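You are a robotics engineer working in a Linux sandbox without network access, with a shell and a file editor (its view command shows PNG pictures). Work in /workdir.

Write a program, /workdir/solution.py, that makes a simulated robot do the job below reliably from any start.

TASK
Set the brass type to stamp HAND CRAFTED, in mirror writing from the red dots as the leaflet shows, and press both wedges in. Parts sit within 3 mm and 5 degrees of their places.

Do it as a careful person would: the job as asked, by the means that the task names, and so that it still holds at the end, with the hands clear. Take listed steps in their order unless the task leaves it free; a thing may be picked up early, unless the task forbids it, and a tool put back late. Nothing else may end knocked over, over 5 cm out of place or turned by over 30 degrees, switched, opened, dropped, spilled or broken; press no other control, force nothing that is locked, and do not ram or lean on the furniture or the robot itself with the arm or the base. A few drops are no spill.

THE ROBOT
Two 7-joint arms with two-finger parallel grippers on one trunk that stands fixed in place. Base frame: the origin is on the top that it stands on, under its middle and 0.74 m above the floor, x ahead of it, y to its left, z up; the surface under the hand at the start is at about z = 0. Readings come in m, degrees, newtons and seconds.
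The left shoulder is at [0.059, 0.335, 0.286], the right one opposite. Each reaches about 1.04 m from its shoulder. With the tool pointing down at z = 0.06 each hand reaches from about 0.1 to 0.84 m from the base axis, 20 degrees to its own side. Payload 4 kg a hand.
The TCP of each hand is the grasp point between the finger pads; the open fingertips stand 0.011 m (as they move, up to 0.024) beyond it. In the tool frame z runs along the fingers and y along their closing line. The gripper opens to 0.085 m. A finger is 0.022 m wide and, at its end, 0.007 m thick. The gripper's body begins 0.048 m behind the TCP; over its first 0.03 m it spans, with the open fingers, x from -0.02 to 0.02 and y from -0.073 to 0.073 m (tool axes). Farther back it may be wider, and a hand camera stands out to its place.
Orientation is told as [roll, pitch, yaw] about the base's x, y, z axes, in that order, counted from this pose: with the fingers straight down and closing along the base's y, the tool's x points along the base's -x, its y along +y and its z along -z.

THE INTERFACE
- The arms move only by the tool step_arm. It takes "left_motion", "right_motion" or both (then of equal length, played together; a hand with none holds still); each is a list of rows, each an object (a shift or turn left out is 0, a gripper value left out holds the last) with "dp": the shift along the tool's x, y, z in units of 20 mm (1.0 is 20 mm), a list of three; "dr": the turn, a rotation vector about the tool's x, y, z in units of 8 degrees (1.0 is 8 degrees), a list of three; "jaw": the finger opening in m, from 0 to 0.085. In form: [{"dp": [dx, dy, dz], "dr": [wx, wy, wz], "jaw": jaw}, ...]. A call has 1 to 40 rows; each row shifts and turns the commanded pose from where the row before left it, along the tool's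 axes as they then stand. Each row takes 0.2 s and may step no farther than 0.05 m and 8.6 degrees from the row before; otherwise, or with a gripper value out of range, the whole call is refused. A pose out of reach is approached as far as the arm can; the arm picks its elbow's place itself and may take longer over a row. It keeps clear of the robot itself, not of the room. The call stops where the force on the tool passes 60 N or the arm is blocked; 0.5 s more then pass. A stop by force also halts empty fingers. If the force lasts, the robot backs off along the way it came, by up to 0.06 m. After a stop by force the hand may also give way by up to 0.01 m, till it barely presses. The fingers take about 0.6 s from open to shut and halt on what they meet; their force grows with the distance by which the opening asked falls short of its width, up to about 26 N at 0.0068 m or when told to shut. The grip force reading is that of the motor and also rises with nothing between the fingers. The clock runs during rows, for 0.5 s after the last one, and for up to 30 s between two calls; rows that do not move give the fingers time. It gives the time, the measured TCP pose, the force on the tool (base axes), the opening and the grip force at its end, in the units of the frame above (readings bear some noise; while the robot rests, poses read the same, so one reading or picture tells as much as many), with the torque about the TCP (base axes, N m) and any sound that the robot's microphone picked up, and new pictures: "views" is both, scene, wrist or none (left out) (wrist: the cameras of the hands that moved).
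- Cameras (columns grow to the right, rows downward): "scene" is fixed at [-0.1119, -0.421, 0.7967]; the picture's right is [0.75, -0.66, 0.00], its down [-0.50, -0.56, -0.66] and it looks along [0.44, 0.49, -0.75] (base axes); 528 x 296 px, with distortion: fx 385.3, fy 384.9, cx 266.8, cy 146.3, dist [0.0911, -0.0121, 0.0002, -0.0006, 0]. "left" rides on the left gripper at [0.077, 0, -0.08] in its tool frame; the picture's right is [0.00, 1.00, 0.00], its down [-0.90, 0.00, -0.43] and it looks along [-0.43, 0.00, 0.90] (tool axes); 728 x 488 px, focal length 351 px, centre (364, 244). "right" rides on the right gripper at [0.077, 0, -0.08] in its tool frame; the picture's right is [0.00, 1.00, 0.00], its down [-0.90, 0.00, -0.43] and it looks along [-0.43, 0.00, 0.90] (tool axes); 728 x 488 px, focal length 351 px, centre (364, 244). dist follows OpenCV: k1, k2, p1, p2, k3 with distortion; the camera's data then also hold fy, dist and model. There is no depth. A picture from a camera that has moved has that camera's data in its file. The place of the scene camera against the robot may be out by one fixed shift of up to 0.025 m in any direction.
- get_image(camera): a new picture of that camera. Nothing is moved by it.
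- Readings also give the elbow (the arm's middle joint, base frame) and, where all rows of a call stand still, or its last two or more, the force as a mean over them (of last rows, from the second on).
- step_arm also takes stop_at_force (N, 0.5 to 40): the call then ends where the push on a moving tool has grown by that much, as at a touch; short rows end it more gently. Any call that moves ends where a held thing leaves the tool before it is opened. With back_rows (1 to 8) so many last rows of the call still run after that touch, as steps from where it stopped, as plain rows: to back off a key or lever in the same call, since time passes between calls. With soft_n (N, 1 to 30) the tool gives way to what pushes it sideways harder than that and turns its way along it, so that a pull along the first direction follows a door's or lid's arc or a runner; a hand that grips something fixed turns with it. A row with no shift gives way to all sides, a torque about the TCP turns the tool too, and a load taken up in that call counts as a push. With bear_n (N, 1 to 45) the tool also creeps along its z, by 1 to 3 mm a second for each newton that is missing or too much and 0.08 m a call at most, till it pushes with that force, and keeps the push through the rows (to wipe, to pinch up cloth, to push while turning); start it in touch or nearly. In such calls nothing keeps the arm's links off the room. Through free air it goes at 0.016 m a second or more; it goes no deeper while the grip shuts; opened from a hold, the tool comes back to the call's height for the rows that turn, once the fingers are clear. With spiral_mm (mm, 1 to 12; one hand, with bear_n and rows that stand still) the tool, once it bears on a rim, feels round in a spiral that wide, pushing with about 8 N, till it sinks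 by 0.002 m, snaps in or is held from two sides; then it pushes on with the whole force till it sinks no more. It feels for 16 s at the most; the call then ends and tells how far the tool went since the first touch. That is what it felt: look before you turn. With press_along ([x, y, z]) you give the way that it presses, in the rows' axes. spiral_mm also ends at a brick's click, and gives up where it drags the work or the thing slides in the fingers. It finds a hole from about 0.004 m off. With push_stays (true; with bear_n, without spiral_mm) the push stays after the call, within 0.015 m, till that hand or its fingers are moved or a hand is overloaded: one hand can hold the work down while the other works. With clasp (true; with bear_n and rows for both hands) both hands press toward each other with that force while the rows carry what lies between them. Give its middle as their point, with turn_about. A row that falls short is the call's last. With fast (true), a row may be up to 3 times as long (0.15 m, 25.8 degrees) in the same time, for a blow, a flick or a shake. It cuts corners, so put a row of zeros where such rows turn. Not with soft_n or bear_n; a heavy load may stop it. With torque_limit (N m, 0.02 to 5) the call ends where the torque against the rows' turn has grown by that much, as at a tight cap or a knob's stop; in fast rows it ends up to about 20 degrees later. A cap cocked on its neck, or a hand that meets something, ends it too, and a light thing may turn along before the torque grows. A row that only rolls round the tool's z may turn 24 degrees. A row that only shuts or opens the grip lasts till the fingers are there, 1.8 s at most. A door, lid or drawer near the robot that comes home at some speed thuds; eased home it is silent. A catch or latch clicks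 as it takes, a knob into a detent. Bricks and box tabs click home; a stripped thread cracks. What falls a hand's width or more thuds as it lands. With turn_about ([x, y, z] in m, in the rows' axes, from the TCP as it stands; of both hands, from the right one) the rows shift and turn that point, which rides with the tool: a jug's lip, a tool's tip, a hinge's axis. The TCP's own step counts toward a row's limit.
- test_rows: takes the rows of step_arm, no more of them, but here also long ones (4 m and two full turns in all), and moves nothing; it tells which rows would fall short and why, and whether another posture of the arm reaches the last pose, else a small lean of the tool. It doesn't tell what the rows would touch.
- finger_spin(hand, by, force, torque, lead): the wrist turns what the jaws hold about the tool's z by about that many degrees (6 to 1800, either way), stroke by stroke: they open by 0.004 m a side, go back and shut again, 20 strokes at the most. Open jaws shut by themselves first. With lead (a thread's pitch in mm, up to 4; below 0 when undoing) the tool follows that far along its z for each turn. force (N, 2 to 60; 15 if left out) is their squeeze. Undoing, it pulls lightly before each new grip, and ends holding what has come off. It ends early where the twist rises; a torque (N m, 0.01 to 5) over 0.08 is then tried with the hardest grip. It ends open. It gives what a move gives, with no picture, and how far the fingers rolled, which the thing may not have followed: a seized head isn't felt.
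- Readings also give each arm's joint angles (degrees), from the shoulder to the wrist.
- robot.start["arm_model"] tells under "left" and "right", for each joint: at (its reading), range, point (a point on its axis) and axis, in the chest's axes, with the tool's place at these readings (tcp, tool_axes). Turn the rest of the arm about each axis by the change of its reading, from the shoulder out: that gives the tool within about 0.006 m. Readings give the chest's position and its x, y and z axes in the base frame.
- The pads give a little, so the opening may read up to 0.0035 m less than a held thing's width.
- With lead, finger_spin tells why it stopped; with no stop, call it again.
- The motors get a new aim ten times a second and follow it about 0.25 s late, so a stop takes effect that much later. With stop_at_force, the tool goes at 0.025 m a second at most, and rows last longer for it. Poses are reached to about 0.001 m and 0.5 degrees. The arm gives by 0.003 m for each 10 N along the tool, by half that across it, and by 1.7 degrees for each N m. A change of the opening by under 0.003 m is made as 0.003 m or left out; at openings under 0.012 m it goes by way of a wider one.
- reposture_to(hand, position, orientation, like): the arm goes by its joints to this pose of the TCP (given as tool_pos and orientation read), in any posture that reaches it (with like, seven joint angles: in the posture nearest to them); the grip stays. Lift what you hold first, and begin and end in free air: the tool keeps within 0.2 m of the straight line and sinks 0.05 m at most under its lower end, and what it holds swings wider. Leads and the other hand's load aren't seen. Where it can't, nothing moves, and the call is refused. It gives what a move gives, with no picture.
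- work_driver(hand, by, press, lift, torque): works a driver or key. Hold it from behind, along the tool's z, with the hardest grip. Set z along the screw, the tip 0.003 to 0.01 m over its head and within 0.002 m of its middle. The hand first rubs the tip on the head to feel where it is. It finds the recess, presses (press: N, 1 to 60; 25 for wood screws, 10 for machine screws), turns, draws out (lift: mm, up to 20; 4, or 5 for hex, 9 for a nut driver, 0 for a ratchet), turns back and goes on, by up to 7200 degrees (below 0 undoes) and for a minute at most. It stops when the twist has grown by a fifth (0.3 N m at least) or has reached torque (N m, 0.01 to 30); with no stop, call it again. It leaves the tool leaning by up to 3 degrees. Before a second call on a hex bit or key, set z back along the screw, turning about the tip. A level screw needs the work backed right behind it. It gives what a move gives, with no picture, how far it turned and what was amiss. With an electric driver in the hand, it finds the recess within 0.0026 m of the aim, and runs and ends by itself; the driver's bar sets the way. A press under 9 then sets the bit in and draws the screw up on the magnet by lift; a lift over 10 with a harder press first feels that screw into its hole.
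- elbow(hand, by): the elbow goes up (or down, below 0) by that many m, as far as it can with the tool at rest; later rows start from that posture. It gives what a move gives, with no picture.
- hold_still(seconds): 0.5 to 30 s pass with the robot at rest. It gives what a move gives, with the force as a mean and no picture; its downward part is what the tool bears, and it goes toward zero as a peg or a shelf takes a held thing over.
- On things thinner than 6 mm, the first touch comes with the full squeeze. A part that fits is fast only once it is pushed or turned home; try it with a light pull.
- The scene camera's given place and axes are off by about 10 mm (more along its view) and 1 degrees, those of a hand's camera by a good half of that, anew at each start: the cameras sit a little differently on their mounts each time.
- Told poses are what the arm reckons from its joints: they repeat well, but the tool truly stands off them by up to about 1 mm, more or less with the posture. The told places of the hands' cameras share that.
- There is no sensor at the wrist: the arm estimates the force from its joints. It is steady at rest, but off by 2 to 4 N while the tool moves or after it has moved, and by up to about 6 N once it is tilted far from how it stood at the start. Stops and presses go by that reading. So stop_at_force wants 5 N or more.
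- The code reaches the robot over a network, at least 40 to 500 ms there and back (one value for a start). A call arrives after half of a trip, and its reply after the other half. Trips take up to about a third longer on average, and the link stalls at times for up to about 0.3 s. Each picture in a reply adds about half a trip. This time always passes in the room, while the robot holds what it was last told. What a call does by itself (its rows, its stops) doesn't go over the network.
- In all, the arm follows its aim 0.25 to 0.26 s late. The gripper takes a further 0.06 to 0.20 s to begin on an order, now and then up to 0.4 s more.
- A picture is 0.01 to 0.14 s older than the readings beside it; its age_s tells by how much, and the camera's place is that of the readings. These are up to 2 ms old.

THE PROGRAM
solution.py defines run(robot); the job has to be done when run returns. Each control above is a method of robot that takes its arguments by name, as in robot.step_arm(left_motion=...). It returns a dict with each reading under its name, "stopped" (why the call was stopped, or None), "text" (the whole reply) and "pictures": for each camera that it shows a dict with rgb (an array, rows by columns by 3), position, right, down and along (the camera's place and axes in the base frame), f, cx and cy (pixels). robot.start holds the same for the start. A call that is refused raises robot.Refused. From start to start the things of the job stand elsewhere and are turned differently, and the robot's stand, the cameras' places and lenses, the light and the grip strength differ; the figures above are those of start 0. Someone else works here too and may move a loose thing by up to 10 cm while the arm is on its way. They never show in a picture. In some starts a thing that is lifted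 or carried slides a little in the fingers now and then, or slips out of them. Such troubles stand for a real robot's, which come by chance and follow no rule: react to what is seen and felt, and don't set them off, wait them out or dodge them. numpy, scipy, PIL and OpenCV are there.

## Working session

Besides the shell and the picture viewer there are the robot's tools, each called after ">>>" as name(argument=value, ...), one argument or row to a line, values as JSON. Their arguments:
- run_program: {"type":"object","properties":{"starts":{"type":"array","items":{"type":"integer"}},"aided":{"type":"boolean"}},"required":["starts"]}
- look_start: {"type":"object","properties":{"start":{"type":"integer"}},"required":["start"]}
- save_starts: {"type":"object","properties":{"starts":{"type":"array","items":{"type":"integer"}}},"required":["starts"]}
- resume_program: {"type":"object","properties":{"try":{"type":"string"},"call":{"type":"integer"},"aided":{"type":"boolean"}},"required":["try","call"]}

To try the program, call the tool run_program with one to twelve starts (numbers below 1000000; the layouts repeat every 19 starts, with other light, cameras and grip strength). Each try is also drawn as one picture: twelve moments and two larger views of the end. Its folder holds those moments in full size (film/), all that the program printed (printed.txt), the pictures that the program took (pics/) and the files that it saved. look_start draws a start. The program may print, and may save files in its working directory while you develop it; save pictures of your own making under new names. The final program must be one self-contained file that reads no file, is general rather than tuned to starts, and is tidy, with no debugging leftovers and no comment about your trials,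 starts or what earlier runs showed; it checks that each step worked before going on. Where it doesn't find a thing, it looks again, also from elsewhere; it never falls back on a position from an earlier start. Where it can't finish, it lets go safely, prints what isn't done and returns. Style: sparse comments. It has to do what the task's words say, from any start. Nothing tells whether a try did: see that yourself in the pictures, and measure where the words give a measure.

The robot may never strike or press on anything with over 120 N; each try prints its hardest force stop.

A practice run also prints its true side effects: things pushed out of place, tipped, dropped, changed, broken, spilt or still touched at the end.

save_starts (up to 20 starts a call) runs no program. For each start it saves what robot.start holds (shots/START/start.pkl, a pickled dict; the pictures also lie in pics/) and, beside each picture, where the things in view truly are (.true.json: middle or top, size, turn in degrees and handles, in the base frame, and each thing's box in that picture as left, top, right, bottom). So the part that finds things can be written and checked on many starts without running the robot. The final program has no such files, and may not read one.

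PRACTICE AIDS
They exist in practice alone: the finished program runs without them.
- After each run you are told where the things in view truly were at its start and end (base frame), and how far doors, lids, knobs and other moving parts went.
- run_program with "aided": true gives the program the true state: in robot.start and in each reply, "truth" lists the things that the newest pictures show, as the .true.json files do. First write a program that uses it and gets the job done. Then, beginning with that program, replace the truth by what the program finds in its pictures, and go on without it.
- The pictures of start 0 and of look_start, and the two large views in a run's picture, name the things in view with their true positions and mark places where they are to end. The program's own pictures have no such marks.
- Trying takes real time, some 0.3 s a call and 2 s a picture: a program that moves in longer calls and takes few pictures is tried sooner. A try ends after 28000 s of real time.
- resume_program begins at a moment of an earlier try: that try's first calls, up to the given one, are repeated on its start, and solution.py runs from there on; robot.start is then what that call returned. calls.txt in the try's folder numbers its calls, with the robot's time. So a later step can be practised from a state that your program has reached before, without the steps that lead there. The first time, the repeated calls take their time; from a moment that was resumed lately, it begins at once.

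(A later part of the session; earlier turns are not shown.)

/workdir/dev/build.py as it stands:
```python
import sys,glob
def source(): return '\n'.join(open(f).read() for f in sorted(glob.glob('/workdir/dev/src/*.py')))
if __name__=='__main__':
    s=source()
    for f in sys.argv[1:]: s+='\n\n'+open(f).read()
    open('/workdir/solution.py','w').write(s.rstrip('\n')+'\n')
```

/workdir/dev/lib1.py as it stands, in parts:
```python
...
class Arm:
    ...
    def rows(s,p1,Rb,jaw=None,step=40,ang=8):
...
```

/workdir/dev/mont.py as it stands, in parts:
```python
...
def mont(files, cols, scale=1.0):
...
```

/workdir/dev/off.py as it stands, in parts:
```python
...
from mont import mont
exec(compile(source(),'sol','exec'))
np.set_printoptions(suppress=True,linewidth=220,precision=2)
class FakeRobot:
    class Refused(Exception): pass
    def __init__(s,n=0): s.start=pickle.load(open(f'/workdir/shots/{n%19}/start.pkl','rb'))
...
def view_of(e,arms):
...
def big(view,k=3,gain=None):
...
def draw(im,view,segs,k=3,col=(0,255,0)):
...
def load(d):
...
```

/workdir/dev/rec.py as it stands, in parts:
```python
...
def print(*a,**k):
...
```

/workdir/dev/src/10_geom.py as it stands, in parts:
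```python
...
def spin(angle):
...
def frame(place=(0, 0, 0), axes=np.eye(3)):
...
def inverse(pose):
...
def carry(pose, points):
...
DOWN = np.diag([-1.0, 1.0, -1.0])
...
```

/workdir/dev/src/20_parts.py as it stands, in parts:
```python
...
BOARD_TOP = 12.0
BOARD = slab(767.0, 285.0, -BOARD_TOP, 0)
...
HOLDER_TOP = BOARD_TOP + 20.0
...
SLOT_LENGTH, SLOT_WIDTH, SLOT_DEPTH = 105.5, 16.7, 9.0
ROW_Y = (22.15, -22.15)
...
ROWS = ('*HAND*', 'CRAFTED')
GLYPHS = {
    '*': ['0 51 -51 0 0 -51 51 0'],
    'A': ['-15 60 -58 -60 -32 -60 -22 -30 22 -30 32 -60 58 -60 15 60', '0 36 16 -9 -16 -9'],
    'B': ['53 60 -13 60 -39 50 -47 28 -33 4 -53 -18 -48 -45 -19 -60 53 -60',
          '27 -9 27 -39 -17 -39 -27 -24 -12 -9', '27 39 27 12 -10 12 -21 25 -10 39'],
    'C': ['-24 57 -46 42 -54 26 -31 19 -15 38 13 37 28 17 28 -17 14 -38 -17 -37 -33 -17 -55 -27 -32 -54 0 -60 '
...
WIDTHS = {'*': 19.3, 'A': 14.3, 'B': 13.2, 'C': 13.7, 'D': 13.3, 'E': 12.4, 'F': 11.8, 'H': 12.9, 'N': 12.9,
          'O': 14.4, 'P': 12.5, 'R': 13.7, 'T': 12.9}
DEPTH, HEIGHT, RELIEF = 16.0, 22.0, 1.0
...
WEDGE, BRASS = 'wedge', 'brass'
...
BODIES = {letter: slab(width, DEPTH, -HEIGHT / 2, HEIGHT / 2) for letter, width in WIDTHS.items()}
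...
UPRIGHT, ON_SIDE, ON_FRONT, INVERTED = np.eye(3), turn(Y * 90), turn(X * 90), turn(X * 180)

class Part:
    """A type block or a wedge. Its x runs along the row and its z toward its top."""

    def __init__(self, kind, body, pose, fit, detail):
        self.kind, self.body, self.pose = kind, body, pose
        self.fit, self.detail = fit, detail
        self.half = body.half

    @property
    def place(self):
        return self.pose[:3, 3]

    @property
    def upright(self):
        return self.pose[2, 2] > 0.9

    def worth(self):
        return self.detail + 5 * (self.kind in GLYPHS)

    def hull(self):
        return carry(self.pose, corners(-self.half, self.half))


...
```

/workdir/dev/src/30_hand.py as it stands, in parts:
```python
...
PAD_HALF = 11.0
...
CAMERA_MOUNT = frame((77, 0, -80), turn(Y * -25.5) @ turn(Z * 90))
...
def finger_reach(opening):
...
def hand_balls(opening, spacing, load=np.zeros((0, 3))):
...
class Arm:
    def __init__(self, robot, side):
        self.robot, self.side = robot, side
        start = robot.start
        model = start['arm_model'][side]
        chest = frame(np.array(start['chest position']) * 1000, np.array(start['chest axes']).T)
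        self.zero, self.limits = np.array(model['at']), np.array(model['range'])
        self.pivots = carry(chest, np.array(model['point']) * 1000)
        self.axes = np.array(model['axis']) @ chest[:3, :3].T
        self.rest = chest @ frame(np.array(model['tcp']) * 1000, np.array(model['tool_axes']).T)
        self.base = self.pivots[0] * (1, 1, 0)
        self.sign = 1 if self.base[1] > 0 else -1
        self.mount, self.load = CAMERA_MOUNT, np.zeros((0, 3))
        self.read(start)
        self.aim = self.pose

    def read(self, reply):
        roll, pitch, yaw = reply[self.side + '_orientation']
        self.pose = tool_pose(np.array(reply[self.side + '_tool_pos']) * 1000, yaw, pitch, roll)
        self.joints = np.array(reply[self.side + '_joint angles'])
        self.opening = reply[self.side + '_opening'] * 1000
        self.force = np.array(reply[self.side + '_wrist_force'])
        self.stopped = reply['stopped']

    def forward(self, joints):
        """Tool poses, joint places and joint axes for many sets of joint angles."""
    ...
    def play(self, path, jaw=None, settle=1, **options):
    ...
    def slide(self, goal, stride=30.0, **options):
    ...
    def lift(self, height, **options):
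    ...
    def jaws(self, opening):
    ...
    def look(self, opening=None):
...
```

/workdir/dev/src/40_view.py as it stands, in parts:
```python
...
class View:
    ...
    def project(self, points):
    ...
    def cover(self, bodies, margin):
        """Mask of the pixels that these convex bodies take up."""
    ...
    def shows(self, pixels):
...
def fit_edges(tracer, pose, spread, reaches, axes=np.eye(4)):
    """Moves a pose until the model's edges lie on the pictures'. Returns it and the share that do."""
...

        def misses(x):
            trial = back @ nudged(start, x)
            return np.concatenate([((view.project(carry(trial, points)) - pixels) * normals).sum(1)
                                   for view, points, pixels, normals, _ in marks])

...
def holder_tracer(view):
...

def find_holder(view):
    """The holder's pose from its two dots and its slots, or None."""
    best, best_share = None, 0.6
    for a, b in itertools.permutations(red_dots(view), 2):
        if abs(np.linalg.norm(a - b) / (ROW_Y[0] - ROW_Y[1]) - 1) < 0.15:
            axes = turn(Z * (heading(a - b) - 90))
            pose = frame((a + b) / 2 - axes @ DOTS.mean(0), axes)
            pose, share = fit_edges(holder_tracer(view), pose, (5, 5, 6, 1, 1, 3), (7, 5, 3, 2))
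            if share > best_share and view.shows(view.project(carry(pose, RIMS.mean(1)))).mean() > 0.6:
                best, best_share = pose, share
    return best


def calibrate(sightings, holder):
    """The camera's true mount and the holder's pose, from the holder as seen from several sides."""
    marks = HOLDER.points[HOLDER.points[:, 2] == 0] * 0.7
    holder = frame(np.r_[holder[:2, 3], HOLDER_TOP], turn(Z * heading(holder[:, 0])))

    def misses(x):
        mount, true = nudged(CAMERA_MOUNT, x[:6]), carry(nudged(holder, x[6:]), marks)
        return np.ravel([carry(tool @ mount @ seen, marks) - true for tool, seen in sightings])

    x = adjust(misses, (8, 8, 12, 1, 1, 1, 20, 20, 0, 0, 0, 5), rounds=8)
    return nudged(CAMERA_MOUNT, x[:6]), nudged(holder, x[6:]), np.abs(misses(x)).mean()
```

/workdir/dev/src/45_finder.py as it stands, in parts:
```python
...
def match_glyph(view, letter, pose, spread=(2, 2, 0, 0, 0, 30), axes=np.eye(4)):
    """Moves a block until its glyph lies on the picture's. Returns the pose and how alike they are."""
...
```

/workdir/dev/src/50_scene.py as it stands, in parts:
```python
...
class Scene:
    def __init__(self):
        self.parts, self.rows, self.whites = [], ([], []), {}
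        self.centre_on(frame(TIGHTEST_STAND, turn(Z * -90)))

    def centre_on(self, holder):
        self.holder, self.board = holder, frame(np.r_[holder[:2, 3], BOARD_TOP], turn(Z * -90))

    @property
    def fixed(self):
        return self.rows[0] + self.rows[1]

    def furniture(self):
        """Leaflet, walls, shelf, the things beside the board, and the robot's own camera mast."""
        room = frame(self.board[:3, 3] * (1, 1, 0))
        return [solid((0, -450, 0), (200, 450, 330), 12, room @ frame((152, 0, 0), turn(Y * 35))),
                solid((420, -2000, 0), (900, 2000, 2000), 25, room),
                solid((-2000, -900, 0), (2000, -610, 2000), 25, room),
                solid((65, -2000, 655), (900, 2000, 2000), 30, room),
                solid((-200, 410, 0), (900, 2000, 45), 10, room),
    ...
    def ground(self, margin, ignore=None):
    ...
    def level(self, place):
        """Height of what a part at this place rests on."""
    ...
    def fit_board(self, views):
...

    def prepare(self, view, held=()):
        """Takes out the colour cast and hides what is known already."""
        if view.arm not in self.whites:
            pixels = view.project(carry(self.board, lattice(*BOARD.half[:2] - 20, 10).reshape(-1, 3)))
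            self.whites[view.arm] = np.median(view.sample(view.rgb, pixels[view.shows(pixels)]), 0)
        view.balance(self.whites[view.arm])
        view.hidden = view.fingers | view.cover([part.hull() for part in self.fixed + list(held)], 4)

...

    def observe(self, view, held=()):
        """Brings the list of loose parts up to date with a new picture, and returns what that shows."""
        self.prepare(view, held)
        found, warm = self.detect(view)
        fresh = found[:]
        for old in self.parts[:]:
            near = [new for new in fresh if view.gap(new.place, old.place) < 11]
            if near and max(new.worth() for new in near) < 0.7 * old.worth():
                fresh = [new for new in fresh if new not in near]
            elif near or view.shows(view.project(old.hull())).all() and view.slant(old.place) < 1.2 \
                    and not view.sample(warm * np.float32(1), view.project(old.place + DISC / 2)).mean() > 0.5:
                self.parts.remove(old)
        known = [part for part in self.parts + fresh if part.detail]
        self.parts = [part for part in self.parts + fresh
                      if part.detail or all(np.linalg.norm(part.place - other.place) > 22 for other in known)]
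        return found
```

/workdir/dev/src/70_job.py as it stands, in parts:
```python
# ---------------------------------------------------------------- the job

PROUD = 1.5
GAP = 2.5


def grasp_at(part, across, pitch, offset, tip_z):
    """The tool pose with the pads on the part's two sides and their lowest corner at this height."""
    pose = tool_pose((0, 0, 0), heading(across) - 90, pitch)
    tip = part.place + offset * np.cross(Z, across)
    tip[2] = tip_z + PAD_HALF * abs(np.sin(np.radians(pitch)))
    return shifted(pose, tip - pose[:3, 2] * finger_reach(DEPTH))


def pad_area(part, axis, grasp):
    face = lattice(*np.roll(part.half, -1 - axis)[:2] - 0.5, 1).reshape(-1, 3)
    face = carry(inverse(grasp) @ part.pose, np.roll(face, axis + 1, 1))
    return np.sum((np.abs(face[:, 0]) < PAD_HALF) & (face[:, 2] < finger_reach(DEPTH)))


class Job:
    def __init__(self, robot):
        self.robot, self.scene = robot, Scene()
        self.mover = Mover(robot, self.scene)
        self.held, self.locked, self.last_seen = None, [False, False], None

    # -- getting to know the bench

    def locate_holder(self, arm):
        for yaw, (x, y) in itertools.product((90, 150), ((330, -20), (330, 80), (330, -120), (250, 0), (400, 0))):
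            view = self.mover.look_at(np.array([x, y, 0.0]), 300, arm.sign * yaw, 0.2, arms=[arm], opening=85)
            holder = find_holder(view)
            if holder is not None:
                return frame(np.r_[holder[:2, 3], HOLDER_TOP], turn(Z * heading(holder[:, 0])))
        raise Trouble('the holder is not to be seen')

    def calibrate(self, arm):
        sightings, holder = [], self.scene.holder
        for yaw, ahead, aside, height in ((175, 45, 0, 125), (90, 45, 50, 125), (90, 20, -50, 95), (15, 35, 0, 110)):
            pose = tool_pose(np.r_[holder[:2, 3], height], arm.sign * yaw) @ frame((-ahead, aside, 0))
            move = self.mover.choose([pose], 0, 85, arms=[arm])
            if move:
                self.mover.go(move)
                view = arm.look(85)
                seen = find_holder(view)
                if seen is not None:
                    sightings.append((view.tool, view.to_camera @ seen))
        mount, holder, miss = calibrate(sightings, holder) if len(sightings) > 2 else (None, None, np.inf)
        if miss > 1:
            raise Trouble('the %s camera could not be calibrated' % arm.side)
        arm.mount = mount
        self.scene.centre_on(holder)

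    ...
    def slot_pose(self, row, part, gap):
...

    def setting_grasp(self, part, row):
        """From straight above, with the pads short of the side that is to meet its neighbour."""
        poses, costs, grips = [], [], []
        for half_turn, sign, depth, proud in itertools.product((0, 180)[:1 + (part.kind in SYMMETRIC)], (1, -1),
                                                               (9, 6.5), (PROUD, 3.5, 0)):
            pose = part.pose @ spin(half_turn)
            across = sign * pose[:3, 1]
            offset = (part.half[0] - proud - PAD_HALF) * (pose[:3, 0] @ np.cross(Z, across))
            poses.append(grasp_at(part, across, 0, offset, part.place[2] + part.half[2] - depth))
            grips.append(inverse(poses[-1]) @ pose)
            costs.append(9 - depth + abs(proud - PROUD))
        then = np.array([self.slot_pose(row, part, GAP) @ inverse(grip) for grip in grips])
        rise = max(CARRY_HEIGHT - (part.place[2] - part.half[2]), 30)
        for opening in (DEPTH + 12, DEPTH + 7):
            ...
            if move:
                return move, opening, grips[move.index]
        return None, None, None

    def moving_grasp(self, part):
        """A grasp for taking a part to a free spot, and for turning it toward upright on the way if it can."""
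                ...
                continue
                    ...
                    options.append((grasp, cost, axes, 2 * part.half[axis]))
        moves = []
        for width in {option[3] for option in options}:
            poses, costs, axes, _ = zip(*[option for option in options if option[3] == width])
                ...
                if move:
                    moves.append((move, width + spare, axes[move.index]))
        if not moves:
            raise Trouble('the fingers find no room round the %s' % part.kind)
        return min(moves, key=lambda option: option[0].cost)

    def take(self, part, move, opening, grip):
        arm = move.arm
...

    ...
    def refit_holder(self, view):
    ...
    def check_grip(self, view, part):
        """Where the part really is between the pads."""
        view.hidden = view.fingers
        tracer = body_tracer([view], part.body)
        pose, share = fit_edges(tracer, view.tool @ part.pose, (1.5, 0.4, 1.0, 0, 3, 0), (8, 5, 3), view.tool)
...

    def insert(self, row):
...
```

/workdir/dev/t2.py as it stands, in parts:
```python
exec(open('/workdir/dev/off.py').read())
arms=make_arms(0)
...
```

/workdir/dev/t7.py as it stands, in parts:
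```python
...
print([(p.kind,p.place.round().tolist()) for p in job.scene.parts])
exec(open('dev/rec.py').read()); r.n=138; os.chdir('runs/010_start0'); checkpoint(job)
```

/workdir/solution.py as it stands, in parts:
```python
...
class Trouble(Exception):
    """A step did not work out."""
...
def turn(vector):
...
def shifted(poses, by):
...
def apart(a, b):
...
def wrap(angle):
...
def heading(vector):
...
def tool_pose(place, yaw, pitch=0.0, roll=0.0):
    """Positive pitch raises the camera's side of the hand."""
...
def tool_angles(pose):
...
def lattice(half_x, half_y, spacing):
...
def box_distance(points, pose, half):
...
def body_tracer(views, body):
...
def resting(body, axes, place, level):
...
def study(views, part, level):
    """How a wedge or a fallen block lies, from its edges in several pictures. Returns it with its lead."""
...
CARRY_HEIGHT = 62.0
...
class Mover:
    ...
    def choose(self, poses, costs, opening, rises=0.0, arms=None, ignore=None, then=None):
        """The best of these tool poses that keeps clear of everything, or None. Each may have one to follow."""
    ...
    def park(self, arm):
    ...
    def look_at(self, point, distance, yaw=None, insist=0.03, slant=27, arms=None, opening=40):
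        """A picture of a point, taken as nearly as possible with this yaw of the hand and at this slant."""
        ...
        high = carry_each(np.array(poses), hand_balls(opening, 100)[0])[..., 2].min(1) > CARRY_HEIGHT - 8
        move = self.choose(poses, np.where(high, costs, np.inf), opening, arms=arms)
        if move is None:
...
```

```bash
cd /workdir; cat > dev/t9.py <<'E'
import sys; sys.path.insert(0,'/workdir/dev')
from off import *
D,arms=load('runs/010_start0')
k=iter(ROWS[0])
for e in D['log']:
    v=view_of(e,arms)
    if 15<v.opening<17:
        L=next(k); 
        for flip in (0,180):
          for side in (1,-1):
            g=frame((side*(PAD_HALF+PROUD-WIDTHS[L]/2),0,finger_reach(16)-9+11),DOWN)@spin(flip)
            pose,fit=match_glyph(v,L,v.tool@g,(2,.5,0,0,0,0),v.tool)
            if fit>.8: print(L,flip,side,(inverse(v.tool)@pose)[:3,3]-g[:3,3],round(fit,3))
E
python3 dev/t9.py
```

```text
* 0 1 [-0.28 -0.38  0.  ] 0.888
* 180 1 [-0.28 -0.38  0.  ] 0.888
H 0 1 [0.73 0.05 0.  ] 0.832
H 180 1 [0.73 0.15 0.  ] 0.824
A 0 -1 [-0.28  0.46  0.  ] 0.923
D 180 1 [ 1.43 -0.08  0.  ] 0.823
* 0 1 [ 0.37 -0.32  0.  ] 0.886
* 180 1 [ 0.37 -0.32  0.  ] 0.886
```

```bash
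cd /workdir; cat > dev/t9.py <<'E'
import sys; sys.path.insert(0,'/workdir/dev')
from off import *
D,arms=load('runs/010_start0')
k=iter(ROWS[0]); ims=[]
for e in D['log']:
    v=view_of(e,arms)
    if 15<v.opening<17:
        L=next(k); best=[]
        for flip in (0,180):
          for side in (1,-1):
            g=frame((side*(PAD_HALF+PROUD-WIDTHS[L]/2),0,finger_reach(16)-9+11),DOWN)@spin(flip)
            pose,fit=match_glyph(v,L,v.tool@g,(2,.5,0,0,0,0),v.tool)
            best.append((fit,flip,side,g,pose))
        fit,flip,side,g,pose=max(best,key=lambda b:b[0])
        t=[t for t in e['truth'] if t['centre'][2]>.05][0]
        print(L,flip,side,(inverse(v.tool)@pose)[:3,3]-g[:3,3],round(fit,3),'true',carry(inverse(v.tool),np.array(t['centre'])*1000)-g[:3,3])
        im=big(v,6); draw(im,v,carry(v.tool@g,BODIES[L].edges),6)
        c=(v.project((v.tool@g)[:3,3])*6).astype(int); ims.append(im[c[1]-260:c[1]+260,c[0]-200:c[0]+200])
cv2.imwrite('dev/m.png',mont(ims,3,1))
E
python3 dev/t9.py
```

```text
* 0 1 [-0.28 -0.38  0.  ] 0.888 true [-0.91  1.11  0.15]
H 0 1 [0.73 0.05 0.  ] 0.832 true [-0.54  0.3  -0.03]
A 0 -1 [-0.28  0.46  0.  ] 0.923 true [ 0.19 -0.1  -0.64]
N 180 1 [ 0.61 -0.33  0.  ] 0.782 true [-0.3   0.   -0.16]
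D 180 1 [ 1.43 -0.08  0.  ] 0.823 true [ 0.7   1.1  -0.03]
* 0 1 [ 0.37 -0.32  0.  ] 0.886 true [-0.4   0.66  0.55]
```

View /workdir/dev/m.png

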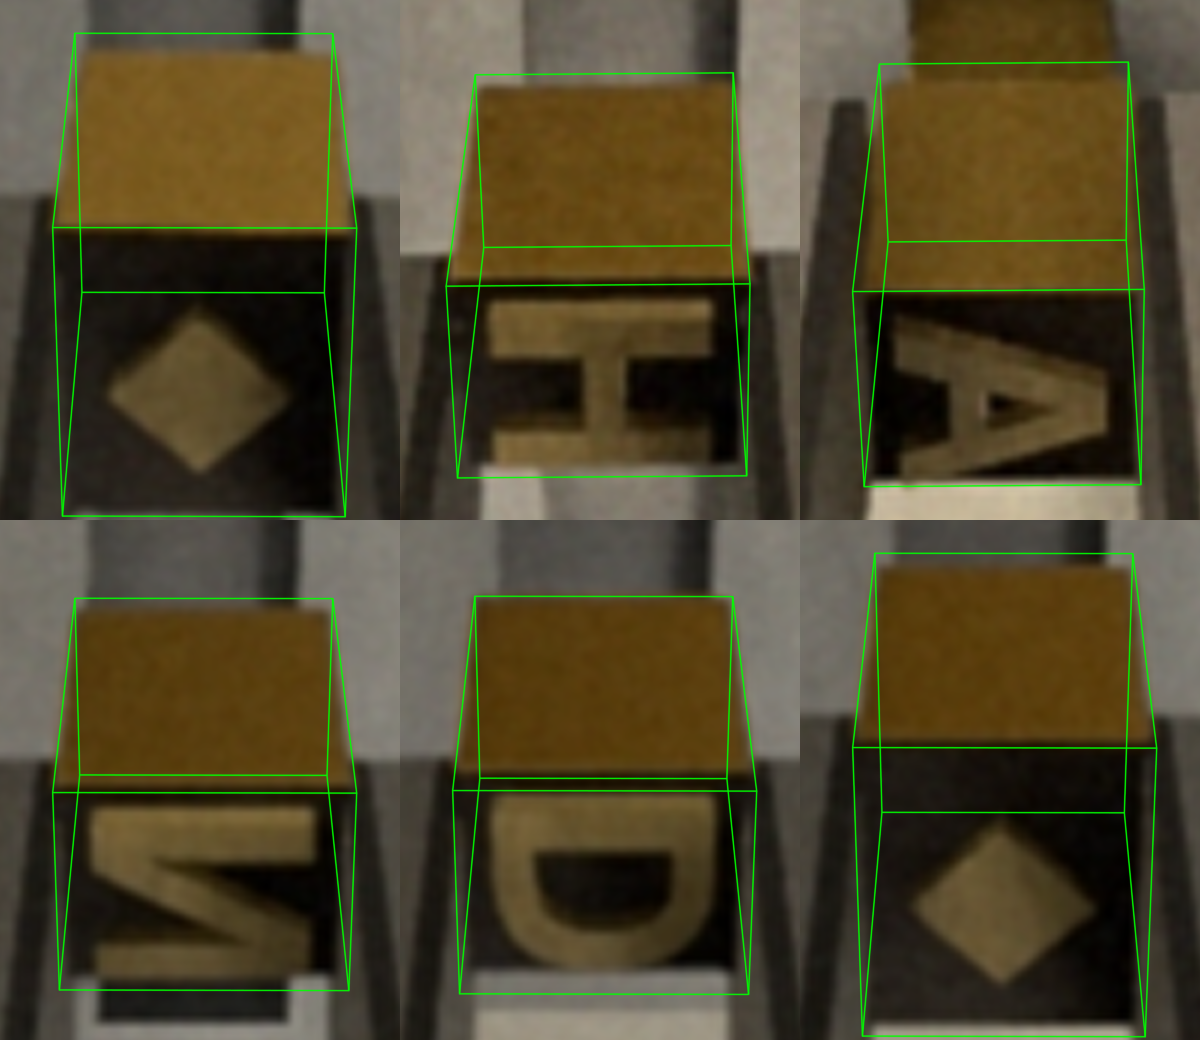

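```bash
cd /workdir; cp -r dev/src dev/src_v1; python3 - <<'E'
s=open('dev/src/70_job.py').read()
head=s[:s.index("class Job:")].replace("GAP = 2.5\n","GAP = 5.0\n").replace("the job","grasps")
grasps=s[s.index("    def setting_grasp"):s.index("    def take(self")]
grasps=grasps.replace("def setting_grasp(self, part, row):","def setting_grasp(self, part, slot):").replace("self.slot_pose(row, part, GAP) @ inverse(grip)","slot @ inverse(grip)")
grasps=grasps.replace("""                return move, opening, grips[move.index]
        return None, None, None""","""                return Grasp(move, opening, grips[move.index], UPRIGHT)
        return None""")
grasps=grasps.replace("moves.append((move, width + spare, axes[move.index]))","grasps.append(Grasp(move, width + spare, inverse(move.pose) @ part.pose, axes[move.index]))").replace("        moves = []\n","        grasps = []\n").replace("if not moves:","if not grasps:").replace("return min(moves, key=lambda option: option[0].cost)","return min(grasps, key=lambda grasp: grasp.move.cost)")
grasps=grasps.replace("self.mover.choose","self.choose")
head=head.replace("GAP = 5.0\n","GAP = 5.0\nGrasp = collections.namedtuple('Grasp', 'move opening grip axes')\n")
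open('dev/src/70_handler.py','w').write(head+'''class Handler(Mover):
    """Takes parts up and puts them down."""

    def __init__(self, robot, scene):
        super().__init__(robot, scene)
        self.held = None

'''+grasps+'''    def take(self, part, grasp):
        move, arm = grasp.move, grasp.move.arm
        self.go(move)
        arm.jaws(grasp.opening)
        self.scene.forget(part)
        arm.slide(move.pose, stop_at_force=12)
        if arm.stopped or apart(arm.pose, move.pose)[0] > 2.5:
            raise Trouble('the fingers met something on the way to the %s' % part.name)
        arm.jaws(0)
        width = 2 * np.abs(grasp.grip[1, :3]) @ part.half
        if arm.opening < 5 or abs(arm.opening - width) > 2 and part.kind != BRASS:
            arm.jaws(grasp.opening)
            raise Trouble('the %s was not where it had been seen' % part.name)
        part.pose = grasp.grip
        self.held, arm.load = (arm, part), part.hull()
        arm.slide(move.hover)
        self.check_held()

    def check_held(self):
        arm, part = self.held
        if arm.stopped or arm.opening < 5:
            raise Trouble('the %s slipped' % part.name)

    def release(self):
        arm, part = self.held
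        arm.play([arm.pose])
        arm.jaws(arm.opening + 7)
        return self.let_go()

    def let_go(self):
        arm, part = self.held
        self.held, arm.load = None, np.zeros((0, 3))
        part.pose = arm.pose @ part.pose
        self.scene.lead = part.place
        return part

    def feel(self, arm, goal, way, extras):
        """Goes to the goal and on along the way until the hand is held back. Returns how far short it is then."""
        for extra in extras:
            arm.slide(shifted(goal, way * extra), stop_at_force=10)
            if arm.stopped or (arm.aim - arm.pose)[:3, 3] @ way > 1.1:
                break
        if arm.opening < 5:
            raise Trouble('the part has left the fingers')
        return (goal - arm.pose)[:3, 3] @ way

    def free_spots(self, near):
        spots = carry(self.scene.board, lattice(*BOARD.half[:2] - 28, 20).reshape(-1, 3))
        room = np.min([box_distance(spots + Z * 10, pose, half) for pose, half, _ in self.scene.ground(0)[2:]], 0)
        costs = (np.linalg.norm(spots - near, axis=1) + np.linalg.norm(spots - self.scene.holder[:3, 3], axis=1)
                 + 8 * np.maximum(50 - room, 0) + 3 * np.maximum(230 - spots[:, 0], 0)) / 100
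        picks = [k for k in np.argsort(costs) if room[k] > 25]
        return [(spots[k], costs[k]) for k in picks[:80:5]]

    def put_down(self, axes):
        """Stands what is held on a free spot of the board, with these axes but for a turn about the vertical."""
        arm, part = self.held
        options = [(resting(part.body, turn(Z * yaw) @ axes, spot, BOARD_TOP) @ inverse(part.pose), cost)
                   for spot, cost in self.free_spots(arm.pose[:3, 3]) for yaw in range(0, 360, 24)]
        poses, costs = zip(*options)
        move = self.choose(poses, np.array(costs), arm.opening + 8, CARRY_HEIGHT - BOARD_TOP, [arm])
        if move is None:
            raise Trouble('there is no room to put the %s down' % part.name)
        self.go(move)
        arm.slide(shifted(move.pose, Z * 20))
        self.check_held()
        self.feel(arm, move.pose, -Z, (1.5, 3.5, 5.5))
        self.scene.parts.append(self.release())
        arm.slide(move.hover)

    def bring_out(self, part):
        grasp = self.moving_grasp(part)
        self.take(part, grasp)
        self.put_down(grasp.axes)

    def rise(self, arm):
        lowest = carry(arm.aim, hand_balls(arm.opening, 100, arm.load)[0])[:, 2].min()
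        if lowest < CARRY_HEIGHT - 10:
            arm.lift(CARRY_HEIGHT - lowest)

    def free_hands(self):
        """After a trouble: lifts the hands, puts down what they hold, and looks where a lost part may lie."""
        if self.held and self.held[0].opening < 5:
            self.let_go()
            self.lost = True
        for arm in self.arms:
            self.rise(arm)
        if self.held:
            arm, part = self.held
            axes = arm.pose[:3, :3] @ part.pose[:3, :3]
            self.put_down(max((UPRIGHT, INVERTED, ON_SIDE, ON_SIDE.T, ON_FRONT, ON_FRONT.T),
                              key=lambda rest: rest[2] @ axes[2]))
''')
import os; os.remove('dev/src/70_job.py')

job='''# ---------------------------------------------------------------- the job

PATIENCE = 24


class Job(Handler):
    def __init__(self, robot):
        super().__init__(robot, Scene())
        self.ready, self.lost, self.locked = False, False, 0

    # -- getting to know the bench

    def locate_holder(self, arms):
        spots = ((330, -20), (330, 80), (330, -120), (250, 0), (400, 0), (300, 200), (300, -220))
        for yaw, spot in itertools.product((90, 150), spots):
            view = self.look_at(np.r_[spot, 0.0], 300, arms[0].sign * yaw, 0.2, arms=arms, opening=85)
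            holder = find_holder(view, self.scene.contents())
            if holder is not None:
                return level_holder(holder)
        raise Trouble('the holder is not to be seen')

    def calibrate(self, arm):
        sightings, holder = [], self.scene.holder
        for yaw, ahead, aside, height in ((175, 45, 0, 125), (90, 45, 50, 125), (90, 20, -50, 95), (15, 35, 0, 110)):
            pose = tool_pose(np.r_[holder[:2, 3], height], arm.sign * yaw + self.doubt * self.random.normal())
            move = self.choose([pose @ frame((-ahead, aside, 0))], 0, 85, arms=[arm])
            if move:
                self.go(move)
                view = arm.look(85)
                seen = find_holder(view)
                if seen is not None:
                    sightings.append((view.tool, view.to_camera @ seen))
        mount, holder, miss = calibrate(sightings, holder) if len(sightings) > 2 else (None, None, np.inf)
        note('calibrated', arm.side, len(sightings), miss)
        if miss > 1:
            raise Trouble('the %s camera could not be calibrated' % arm.side)
        arm.mount = mount
        self.scene.centre_on(holder)

    def strips(self, shift=(0, 0)):
        return [self.scene.board[:3, 3] + (shift[0] - 35, shift[1] + y, 0) for y in np.arange(-3, 4) * 105.0]

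    def set_up(self):
        for arm in sorted(self.arms, key=lambda arm: -arm.sign * arm.pose[1, 3]):
            self.park(arm)
        self.scene.centre_on(self.locate_holder(self.arms[:1]))
        views = []
        for arm in self.arms:
            self.calibrate(arm)
            for point in self.strips()[3::arm.sign]:
                views.append(self.look_at(point, 255, arm.sign * 90, 0.1, 20, [arm], 85))
        self.scene.fit_board(views)
        for view in views:
            self.scene.observe(view)
        note('parts', [(part.kind, part.place.round().tolist()) for part in self.scene.parts])
        self.ready = True

    # -- finding the next part

    def candidates(self, kind):
        """Parts that are, or may turn out to be, of this kind: the surest and nearest first."""
        parts = [part for part in self.scene.parts if part.kind == kind or part.kind == BRASS and kind != WEDGE]
        return sorted(parts, key=lambda part: (not part.detail, part.kind != kind, not part.upright,
                                               np.linalg.norm(part.place - self.scene.holder[:3, 3])))

    def search(self, is_found):
        """Looks over the bench, beginning where a part was last known to be."""
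        points = self.strips(self.random.uniform(-50, 50, 2))
        if self.scene.lead is not None:
            lead = np.r_[self.scene.lead[:2], BOARD_TOP]
            points = [lead] + sorted(points, key=lambda point: np.linalg.norm(point - lead))
        self.scene.lead = None
        for point in points:
            self.scene.observe(self.look_at(point, 265, slant=20, opening=85))
            if is_found():
                return True
        return False

    def sight(self, part, view):
        """What a new picture shows in the place of this part."""
        near = [new for new in self.scene.observe(view) if view.gap(new.place, part.place) < 14]
        self.scene.forget(part)
        self.scene.parts = [old for old in self.scene.parts
                            if view.gap(old.place, part.place) > 10 and old not in near] + near
        return min(near, key=lambda new: view.gap(new.place, part.place), default=None)

    def telling_side(self, part, views):
        """A wedge shows its taper from the side, a fallen block its face from the end."""
        way = part.pose[:3, 1] if part.kind == WEDGE or abs(part.pose[2, 2]) > 0.5 else part.pose[:3, 2]
        looks = [heading(part.place - view.eye) for view in views]
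        yaw = max(heading(way) + np.array([15, 195, -30, 150, 100, 280]),
                  key=lambda yaw: min([35] + [abs(wrap(yaw - look)) for look in looks]))
        return self.look_at(part.place, 165, yaw, 0.15, 37)

    def inspect(self, part, slot):
        """Looks closely at a part. One that is not a readable block is looked at from several sides."""
        grasp = part.upright and self.setting_grasp(part, slot)
        if grasp:
            views = [self.look_at(part.place, 172, tool_angles(grasp.move.pose)[0], 0.1, arms=[grasp.move.arm])]
        else:
            views = [self.telling_side(part, [])]
        clear = []
        while True:
            part = self.sight(part, views[-1])
            if part is None or part.kind in GLYPHS:
                return part
            if part.detail:
                clear.append(views[-1])
                studied, lead = study(clear, part, self.scene.level(part.place))
                note('study', part.kind, studied.place, studied.pose[:3, 2], 'lead %.2f fit %.2f' % (lead, studied.fit))
                part.body, part.pose = studied.body, studied.pose
                if lead > 0.1 and (len(clear) > 1 or part.kind == WEDGE) or len(clear) == 3:
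                    return part
            if len(views) == 4:
                return part
            views.append(self.telling_side(part, views))

    # -- setting

    def grip_is_true(self, view, part):
        """Whether the part still sits between the pads as it was taken."""
        expected = view.tool @ part.pose
        if part.kind == WEDGE:
            pose, fit = fit_edges(body_tracer([view], part.body), expected, (2, 0.4, 0, 0, 0, 0), (10, 6, 3), view.tool)
        else:
            pose, fit = max((match_glyph(view, part.kind, shifted(expected, view.tool[:3, 0] * shift),
                                         (2, 0.5, 0, 0, 0, 0), view.tool) for shift in (-2, 0, 2)), key=lambda fit: fit[1])
        note('grip', part.kind, carry(inverse(view.tool), pose[:3, 3]) - part.place, round(fit, 2))
        return apart(pose, expected)[0] < 3 and fit > (0.3 if part.kind == WEDGE else 0.65)

    def is_set(self, view, kind, slot):
        if kind == WEDGE:
            pose, fit = fit_edges(body_tracer([view], BODIES[WEDGE]), shifted(slot, Z), (1, 0.4, 1.5, 0, 0, 0), (6, 3), slot)
        else:
            pose, fit = match_glyph(view, kind, slot, (2, 1, 0, 0, 0, 5), slot)
        shift, angle = apart(slot, pose)
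        note('set', kind, round(fit, 2), carry(inverse(slot), pose[:3, 3]), round(angle, 1))
        return fit > 0.4 and shift < 3.5 if kind == WEDGE else fit > 0.88 and shift < 2 and angle < 4

    def insert(self, row):
        arm, part = self.held
        gap = 0 if part.kind == WEDGE else GAP
        move = self.choose([self.scene.next_slot(row) @ frame(-X * gap) @ inverse(part.pose)], 0, DEPTH + 7,
                           CARRY_HEIGHT - HOLDER_TOP + SLOT_DEPTH, [arm])
        if move is None:
            raise Trouble('the way into the slot is not free')
        self.go(move)
        view = arm.look()
        self.check_held()
        if not self.grip_is_true(view, part):
            raise Trouble('the %s has shifted in the fingers' % part.name)
        self.scene.refit_holder(view, [view.tool @ part.pose @ frame(Z * drop) for drop in (0, -4)], part.body)
        seat, along = self.scene.next_slot(row) @ inverse(part.pose), self.scene.holder[:3, 0]
        arm.slide(shifted(seat, Z * (HEIGHT + 8) - along * gap))
        high = self.feel(arm, shifted(seat, -along * gap), -Z, (2, 4))
        note('down', round(high, 1), arm.force)
        if high > 5.5:
            raise Trouble('the %s did not enter the slot' % part.name)
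        if gap:
            arm.play([shifted(seat, Z * (high + 0.3) - along * gap)])
            short = self.feel(arm, shifted(seat, Z * (high + 0.3)), along, (2, 4, 6))
            note('slid', round(short, 1), arm.force)
        self.release()
        arm.slide(move.hover)
        view = arm.look()
        self.scene.refit_holder(view, [self.scene.next_slot(row)], part.body)
        done = self.is_set(view, part.kind, self.scene.next_slot(row))
        self.scene.filled[row] += done
        self.scene.observe(view)
        if not done:
            raise Trouble('the %s does not sit right' % part.name)

    def press(self, row):
        """Pushes the wedge home with the shut fingertips, beside the last letter."""
        top = self.scene.slot(row, len(ROWS[row])).pose @ frame(Z * (BODIES[WEDGE].half[2] + 2.5))
        yaw = heading(top[:3, 0])
        poses = [tool_pose(carry(top, (-aside, 0, finger_reach(0))), yaw + angle)
                 for angle, aside in ((0, 7), (180, 7), (90, 4), (270, 4))]
        move = self.choose(poses, 0, 0, CARRY_HEIGHT - top[2, 3], then=shifted(np.array(poses), -Z * 25))
        if move is None:
            raise Trouble('the wedge cannot be reached')
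        arm, heights = move.arm, []
        self.go(move)
        arm.jaws(0)
        arm.slide(shifted(move.pose, Z * 3), stop_at_force=12)
        free = arm.force[2]
        for _ in range(14):
            arm.slide(shifted(arm.aim, -Z * 3), 1.0)
            push = arm.force[2] - free
            note('press', arm.pose[2, 3], round(push, 1), arm.snapped)
            heights += [arm.pose[2, 3]] * (push > 3)
            if arm.stopped or push > (22 if arm.snapped else 46):
                break
        arm.slide(move.hover, 8)
        view = arm.look(DEPTH + 7)
        self.scene.refit_holder(view)
        if not (arm.snapped or heights and heights[0] - heights[-1] > 1.2):
            self.scene.filled[row] -= 1
            self.scene.observe(view)
            raise Trouble('the wedge did not snap home')
        self.locked += 1

    def advance(self):
        """Does the next thing that brings the job on."""
        row = self.locked
        if not self.ready:
            return self.set_up()
        if self.scene.holder_lost:
            self.scene.holder, self.scene.holder_lost = self.locate_holder(self.arms), False
        if self.lost:
            self.lost = False
            self.search(self.scene.is_complete)
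        if self.scene.filled[row] > len(ROWS[row]):
            return self.press(row)
        kind, slot = self.scene.slot(row, self.scene.filled[row]).kind, self.scene.next_slot(row)
        strays = [part for part in self.scene.parts if self.scene.level(part.place) > BOARD_TOP]
        if not strays and not self.candidates(kind) and not self.search(lambda: self.candidates(kind)):
            raise Trouble('no %s is to be seen' % name_of(kind))
        part = self.inspect((strays or self.candidates(kind))[0], slot)
        note('inspected', kind, part and (part.kind, part.place, part.pose[:3, 2], round(part.fit, 2)))
        if part is None:
            return
        grasp = part.kind == kind and part.upright and len(strays) < 2 and self.setting_grasp(part, slot)
        if grasp:
            self.take(part, grasp)
            grasp.move.arm.snapped = False
            self.insert(row)
        elif part.kind in (kind, BRASS) or self.scene.level(part.place) > BOARD_TOP:
            self.bring_out(part)

    def work(self):
        """Returns what is left undone."""
        idle, reason = 0, 'the parts could not be made ready'
        while self.locked < len(ROWS) and idle < PATIENCE:
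            checkpoint(self)
            before = sum(self.scene.filled) + self.locked
            try:
                self.free_hands()
                self.advance()
            except (Trouble, self.robot.Refused) as trouble:
                note('TROUBLE', trouble)
                self.doubt, reason = min(self.doubt + 2, 10), str(trouble)
            idle += 1
            if sum(self.scene.filled) + self.locked > before:
                idle, self.doubt = 0, 0
        return ['row %s is not set and wedged: %s' % (text, reason) for text in ROWS[self.locked:]]

    def finish(self):
        for step in (self.free_hands, *(functools.partial(self.park, arm) for arm in self.arms)):
            try:
                step()
            except (Trouble, self.robot.Refused) as trouble:
                print('Could not clear the hands:', trouble)


def run(robot):
    job = Job(robot)
    undone = job.work()
    job.finish()
    print('\\n'.join(undone) or 'Both rows are set and wedged.')
'''
open('dev/src/80_job.py','w').write(job)

s=open('dev/src/20_parts.py').read()
s=s.replace('''        self.fit, self.detail = fit, detail
        self.half = body.half
''','''        self.fit, self.detail = fit, detail

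    @property
    def name(self):
        return name_of(self.kind)

    @property
    def half(self):
        return self.body.half
''').replace('''class Part:''','''def name_of(kind):
    return {WEDGE: 'wedge', BRASS: 'block', '*': 'diamond'}.get(kind, 'letter ' + kind)


class Part:''').replace("def __init__(self, kind, body, pose, fit, detail):","def __init__(self, kind, body, pose, fit=0.0, detail=0.0):")
open('dev/src/20_parts.py','w').write(s)

s=open('dev/src/30_hand.py').read()
s=s.replace("        self.mount, self.load = CAMERA_MOUNT, np.zeros((0, 3))\n","        self.mount, self.load, self.snapped = CAMERA_MOUNT, np.zeros((0, 3)), False\n")
s=s.replace("        self.stopped = reply['stopped']\n","        self.stopped = reply['stopped']\n        self.snapped |= 'snap' in str(reply.get('heard'))\n")
open('dev/src/30_hand.py','w').write(s)

s=open('dev/src/40_view.py').read()
s=s.replace('''def find_holder(view):
    """The holder's pose from its two dots and its slots, or None."""
    best, best_share = None, 0.6''','''def find_holder(view, contents=()):
    """The holder's pose from its two dots and its slots, or None."""
    best, best_share = None, 0.6''').replace('''            pose, share = fit_edges(holder_tracer(view), pose, (5, 5, 6''','''            view.hidden = view.fingers | view.cover([carry(pose, hull) for hull in contents], 5)
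            pose, share = fit_edges(holder_tracer(view), pose, (5, 5, 6''').replace("            if share > best_share and view.shows(","            view.hidden = view.fingers\n            if share > best_share and view.shows(")
s=s.replace('''def calibrate(sightings''','''def level_holder(pose):
    return frame(np.r_[pose[:2, 3], HOLDER_TOP], turn(Z * heading(pose[:, 0])))


def calibrate(sightings''').replace("    holder = frame(np.r_[holder[:2, 3], HOLDER_TOP], turn(Z * heading(holder[:, 0])))\n\n    def misses","\n    def misses")
open('dev/src/40_view.py','w').write(s)

s=open('dev/src/50_scene.py').read()
s=s.replace('''        self.parts, self.rows, self.whites = [], ([], []), {}
''','''        self.parts, self.filled, self.whites = [], [0, 0], {}
        self.lead, self.holder_lost = None, False
''').replace('''    @property
    def fixed(self):
        return self.rows[0] + self.rows[1]
''','''    def slot(self, row, index):
        """The part that belongs at this place of a row, with the row pushed up against the dot's end."""
        kind, end = (*ROWS[row], WEDGE)[index], SLOT_LENGTH / 2 - sum(WIDTHS[letter] for letter in ROWS[row][:index])
        half = BODIES[kind].half
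        x = (end - SLOT_LENGTH / 2) / 2 if kind == WEDGE else end - half[0]
        return Part(kind, BODIES[kind], self.holder @ frame((x, ROW_Y[row], half[2] - SLOT_DEPTH)))

    def next_slot(self, row):
        return self.slot(row, self.filled[row]).pose

    @property
    def fixed(self):
        return [self.slot(row, index) for row, count in enumerate(self.filled) for index in range(count)]

    def contents(self):
        return [carry(inverse(self.holder), part.hull()) for part in self.fixed]

    def forget(self, part):
        self.parts, self.lead = [other for other in self.parts if other is not part], part.place

    def is_complete(self):
        """Whether the loose parts that are known can fill what is left of the rows."""
        wanted = collections.Counter(kind for text, count in zip(ROWS, self.filled) for kind in (*text, WEDGE)[count:])
        known = collections.Counter(part.kind for part in self.parts)
        missing = wanted - known
        return not missing[WEDGE] and sum(missing.values()) <= known[BRASS]
''').replace('''    def prepare(self, view, held=()):''','''    def refit_holder(self, view, poses=(), body=None):
        """Puts the holder where this picture has it; a body at these poses may be in the way."""
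        view.hidden = view.fingers | view.cover([part.hull() for part in self.fixed]
                                                + [carry(pose, body.points) for pose in poses], 4)
        holder, share = fit_edges(holder_tracer(view), self.holder, (2, 2, 0, 0, 0, 1), (6, 3, 2))
        note('holder', holder[:3, 3] - self.holder[:3, 3], round(share, 2))
        view.hidden = view.fingers
        if share < 0.4:
            self.holder_lost = True
            raise Trouble('the holder is not where it was')
        self.holder = holder

    def prepare(self, view):''').replace("for part in self.fixed + list(held)], 4)","for part in self.fixed], 4)").replace("def observe(self, view, held=()):","def observe(self, view):").replace("        self.prepare(view, held)\n","""        holder = find_holder(view, self.contents())
        if holder is not None and max(apart(holder, self.holder)) > 8:
            note('HOLDER MOVED', holder[:3, 3])
            self.holder = level_holder(holder)
        self.prepare(view)
""")
open('dev/src/50_scene.py','w').write(s)

open('dev/build.py','w').write('''import sys,glob,re
def source(debug=True):
    s='\\n\\n'.join(open(f).read().strip('\\n')+'\\n' for f in sorted(glob.glob('/workdir/dev/src/*.py')))
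    return s if debug else re.sub(r'(?m)^ *(note|checkpoint)\\(.*\\n','',s)
if __name__=='__main__':
    s=source(len(sys.argv)>1)
    for f in sys.argv[1:]: s+='\\n\\n'+open(f).read()
    open('/workdir/solution.py','w').write(s.rstrip('\\n')+'\\n')
''')
open('dev/rec.py','w').write('''import pickle,time
LOG=[]; TRUTH=[]; REC=[None]
class Recorder:
    def __init__(s,robot): s.r=robot; s.start=robot.start; s.Refused=robot.Refused; s.n=0; s.last=robot.start; REC[0]=s
    def __getattr__(s,name):
        def call(**kw):
            try: r=getattr(s.r,name)(**kw)
            except s.Refused as e:
                with open('trace.txt','a') as f: print('REFUSED',name,{k:(np.round(v,3).tolist() if isinstance(v,list) and 'motion' not in k else v) for k,v in kw.items()},e,file=f)
                note('REFUSED',e); raise
            s.last=r; s.n+=1; h=kw.get('hand') or ('left' if 'left_motion' in kw else 'right')
            held=''
            if r.get('truth'):
                y,p,ro=r[h+'_orientation'][::-1]; T=tool_pose(np.array(r[h+'_tool_pos'])*1000,y,p,ro)
                for t in r['truth']:
                    c=carry(inverse(T),np.array(t['centre'])*1000)
                    if np.linalg.norm(c-(0,0,25))<22 and r[h+'_opening']<.021: held='| %s %s t%d'%(t['name'][:8],c.round(),t['tilt'])
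                TRUTH.append((s.n,r['truth']))
            with open('trace.txt','a') as f: print(s.n,r['time'],name[:4],h[0],np.array(r[h+'_tool_pos'])*1000,np.array(r[h+'_orientation']).round().astype(int),'q',np.array(r[h+'_joint angles']).round().astype(int),'o %.1f'%(r[h+'_opening']*1000),'F',np.array(r[h+'_wrist_force']).round().astype(int),held,(r['stopped'] or '')[:90],r.get('heard',''),file=f)
            if r['stopped'] and 'as much as was asked' not in r['stopped']: note('STOP',r['stopped'][:150])
            if r.get('heard','snap')!='snap': note('HEARD',r['heard'])
            for c,pic in r.get('pictures',{}).items():
                if c!='scene':
                    pic=dict(pic); pic['png']=cv2.imencode('.png',pic.pop('rgb'))[1]
                    LOG.append(dict(n=s.n,hand=c,read={k:v for k,v in r.items() if k not in('pictures','text','truth')},pic=pic,truth=r.get('truth')))
            return r
        return call
def save(job): pickle.dump(dict(log=LOG,truth=TRUTH,mounts={a.side:a.mount for a in job.arms},holder=job.scene.holder),open('log.pkl','wb'))
np.set_printoptions(suppress=True,linewidth=200,precision=1,legacy='1.25')
def note(*a):
    with open('dbg.txt','a') as f: print(REC[0].n,*a,file=f)
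def plain(p): return dict(kind=p.kind,body=[k for k,b in BODIES.items() if b is p.body][0],pose=p.pose,fit=p.fit,detail=p.detail)
def unplain(d): return Part(d['kind'],BODIES[d['body']],d['pose'],d['fit'],d['detail'])
STATES={}
def checkpoint(job):
    s=job.scene
    STATES[job.robot.n]=dict(mounts={a.side:a.mount for a in job.arms},aims={a.side:a.aim for a in job.arms},whites={a.side:w for a,w in s.whites.items()},parts=[plain(p) for p in s.parts],
        scene=dict(holder=s.holder,board=s.board,filled=list(s.filled),lead=s.lead,holder_lost=s.holder_lost),job=dict(ready=job.ready,lost=job.lost,locked=job.locked,doubt=job.doubt),
        held=job.held and (job.held[0].side,plain(job.held[1])),last={k:v for k,v in job.robot.last.items() if k not in('pictures','text','truth')},start={k:job.robot.start[k] for k in('arm_model','chest position','chest axes')})
    pickle.dump(STATES,open('states.pkl','wb'))
    note('---- t',job.robot.last['time'],s.filled,job.locked,'cpu %.0f'%time.process_time())
def restore(robot,folder,n):
    d=pickle.load(open('/workdir/runs/%s/states.pkl'%folder,'rb'))[n]; robot=Recorder(robot); robot.last=robot.start=dict(d['last'],**d['start']); robot.n=n; job=Job(robot); s=job.scene
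    s.__dict__.update(d['scene']); job.__dict__.update(d['job']); s.parts=[unplain(p) for p in d['parts']]
    for a in job.arms:
        a.mount,a.aim=d['mounts'][a.side],d['aims'][a.side]
        if a.side in d['whites']: s.whites[a]=d['whites'][a.side]
        if d['held'] and d['held'][0]==a.side: job.held=a,unplain(d['held'][1]); a.load=job.held[1].hull()
    return job
def run(robot):
    job=restore(robot,*RESUME) if RESUME else Job(Recorder(robot))
    try:
        undone=job.work(); job.finish(); print('\\n'.join(undone) or 'Both rows are set and wedged.')
    finally: save(job)
RESUME=None
''')
s=open('dev/off.py').read()
s=s.replace("exec(compile(source(),'sol','exec'))","exec(compile(source(),'sol','exec'))\nexec(open('/workdir/dev/rec.py').read())\ndef note(*a): pass\ndef checkpoint(job): pass")
open('dev/off.py','w').write(s)
E
python3 dev/build.py dev/rec.py; python3 -m pyflakes solution.py 2>&1 | head; cat > dev/t8.py <<'E'
import sys,os; sys.path.insert(0,'/workdir/dev')
from off import *
D,arms=load('runs/010_start0')
job=Job(FakeRobot(0)); job.scene.centre_on(D['holder'])
for a in job.arms: a.mount=arms[a.side].mount; a.joints=job.parking[a][1]
job.scene.filled=[7,0]
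def go(m): print(m); raise SystemExit
job.go=go
job.press(0)
E
python3 dev/t8.py
```

```text
python3.13: No module named pyflakes
Move(cost=6.064692673289624, arm=<off.Arm object at 0x7f1ea94ed310>, index=1, pose=array([[ -0.  ,  -1.  ,   0.  , 352.94],
       [ -1.  ,   0.  ,   0.  ,  17.95],
       [  0.  ,   0.  ,  -1.  ,  70.54],
       [  0.  ,   0.  ,   0.  ,   1.  ]]), hover=array([[ -0.  ,  -1.  ,   0.  , 352.94],
       [ -1.  ,   0.  ,   0.  ,  17.95],
       [  0.  ,   0.  ,  -1.  ,  86.04],
       [  0.  ,   0.  ,   0.  ,   1.  ]]), joints=array([ 46.64,  33.  ,   0.  , 107.73,   0.01,  39.28,  43.53]))
```

```bash
cd /workdir; python3 - <<'E'
s=open('dev/src/70_handler.py').read()
s=s.replace("        self.held = None\n","        self.held, self.lost = None, False\n",1)
s=s.replace("        self.scene.forget(part)\n        arm.slide(move.pose","        self.scene.forget(part)\n        self.lost = True\n        arm.slide(move.pose")
s=s.replace("        self.held, arm.load = (arm, part), part.hull()\n","        self.held, self.lost, arm.load = (arm, part), False, part.hull()\n")
open('dev/src/70_handler.py','w').write(s)
s=open('dev/src/80_job.py').read()
s=s.replace("self.ready, self.lost, self.locked = False, False, 0","self.ready, self.locked = False, 0")
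s=s.replace("        if part is None:\n            return\n        grasp","        if part is None:\n            self.lost = not self.scene.is_complete()\n            return\n        grasp")
open('dev/src/80_job.py','w').write(s)
E
python3 dev/build.py dev/rec.py; python3 - <<'E'
import json,glob
for n in range(19):
    f=glob.glob(f'/workdir/shots/{n}/pics/*scene*.true.json')
    T=json.load(open(f[0])); T=T if isinstance(T,list) else T.get('things',T)
    print(n,[(t['name'].replace('letter ','').replace(' type block',''),t['tilt']) for t in T if t.get('tilt') and 'wedge' not in t['name'] and 'leaf' not in t['name']],end='; ')
E
```

```text
0 []; 1 [('d', 90)]; 2 [('n', 90)]; 3 [('t', 90)]; 4 []; 5 [('d', 90)]; 6 [('r', 90), ('f', 90)]; 7 []; 8 [('c', 90), ('a', 90)]; 9 []; 10 []; 11 []; 12 [('h', 90)]; 13 []; 14 []; 15 []; 16 []; 17 []; 18 []; 
```

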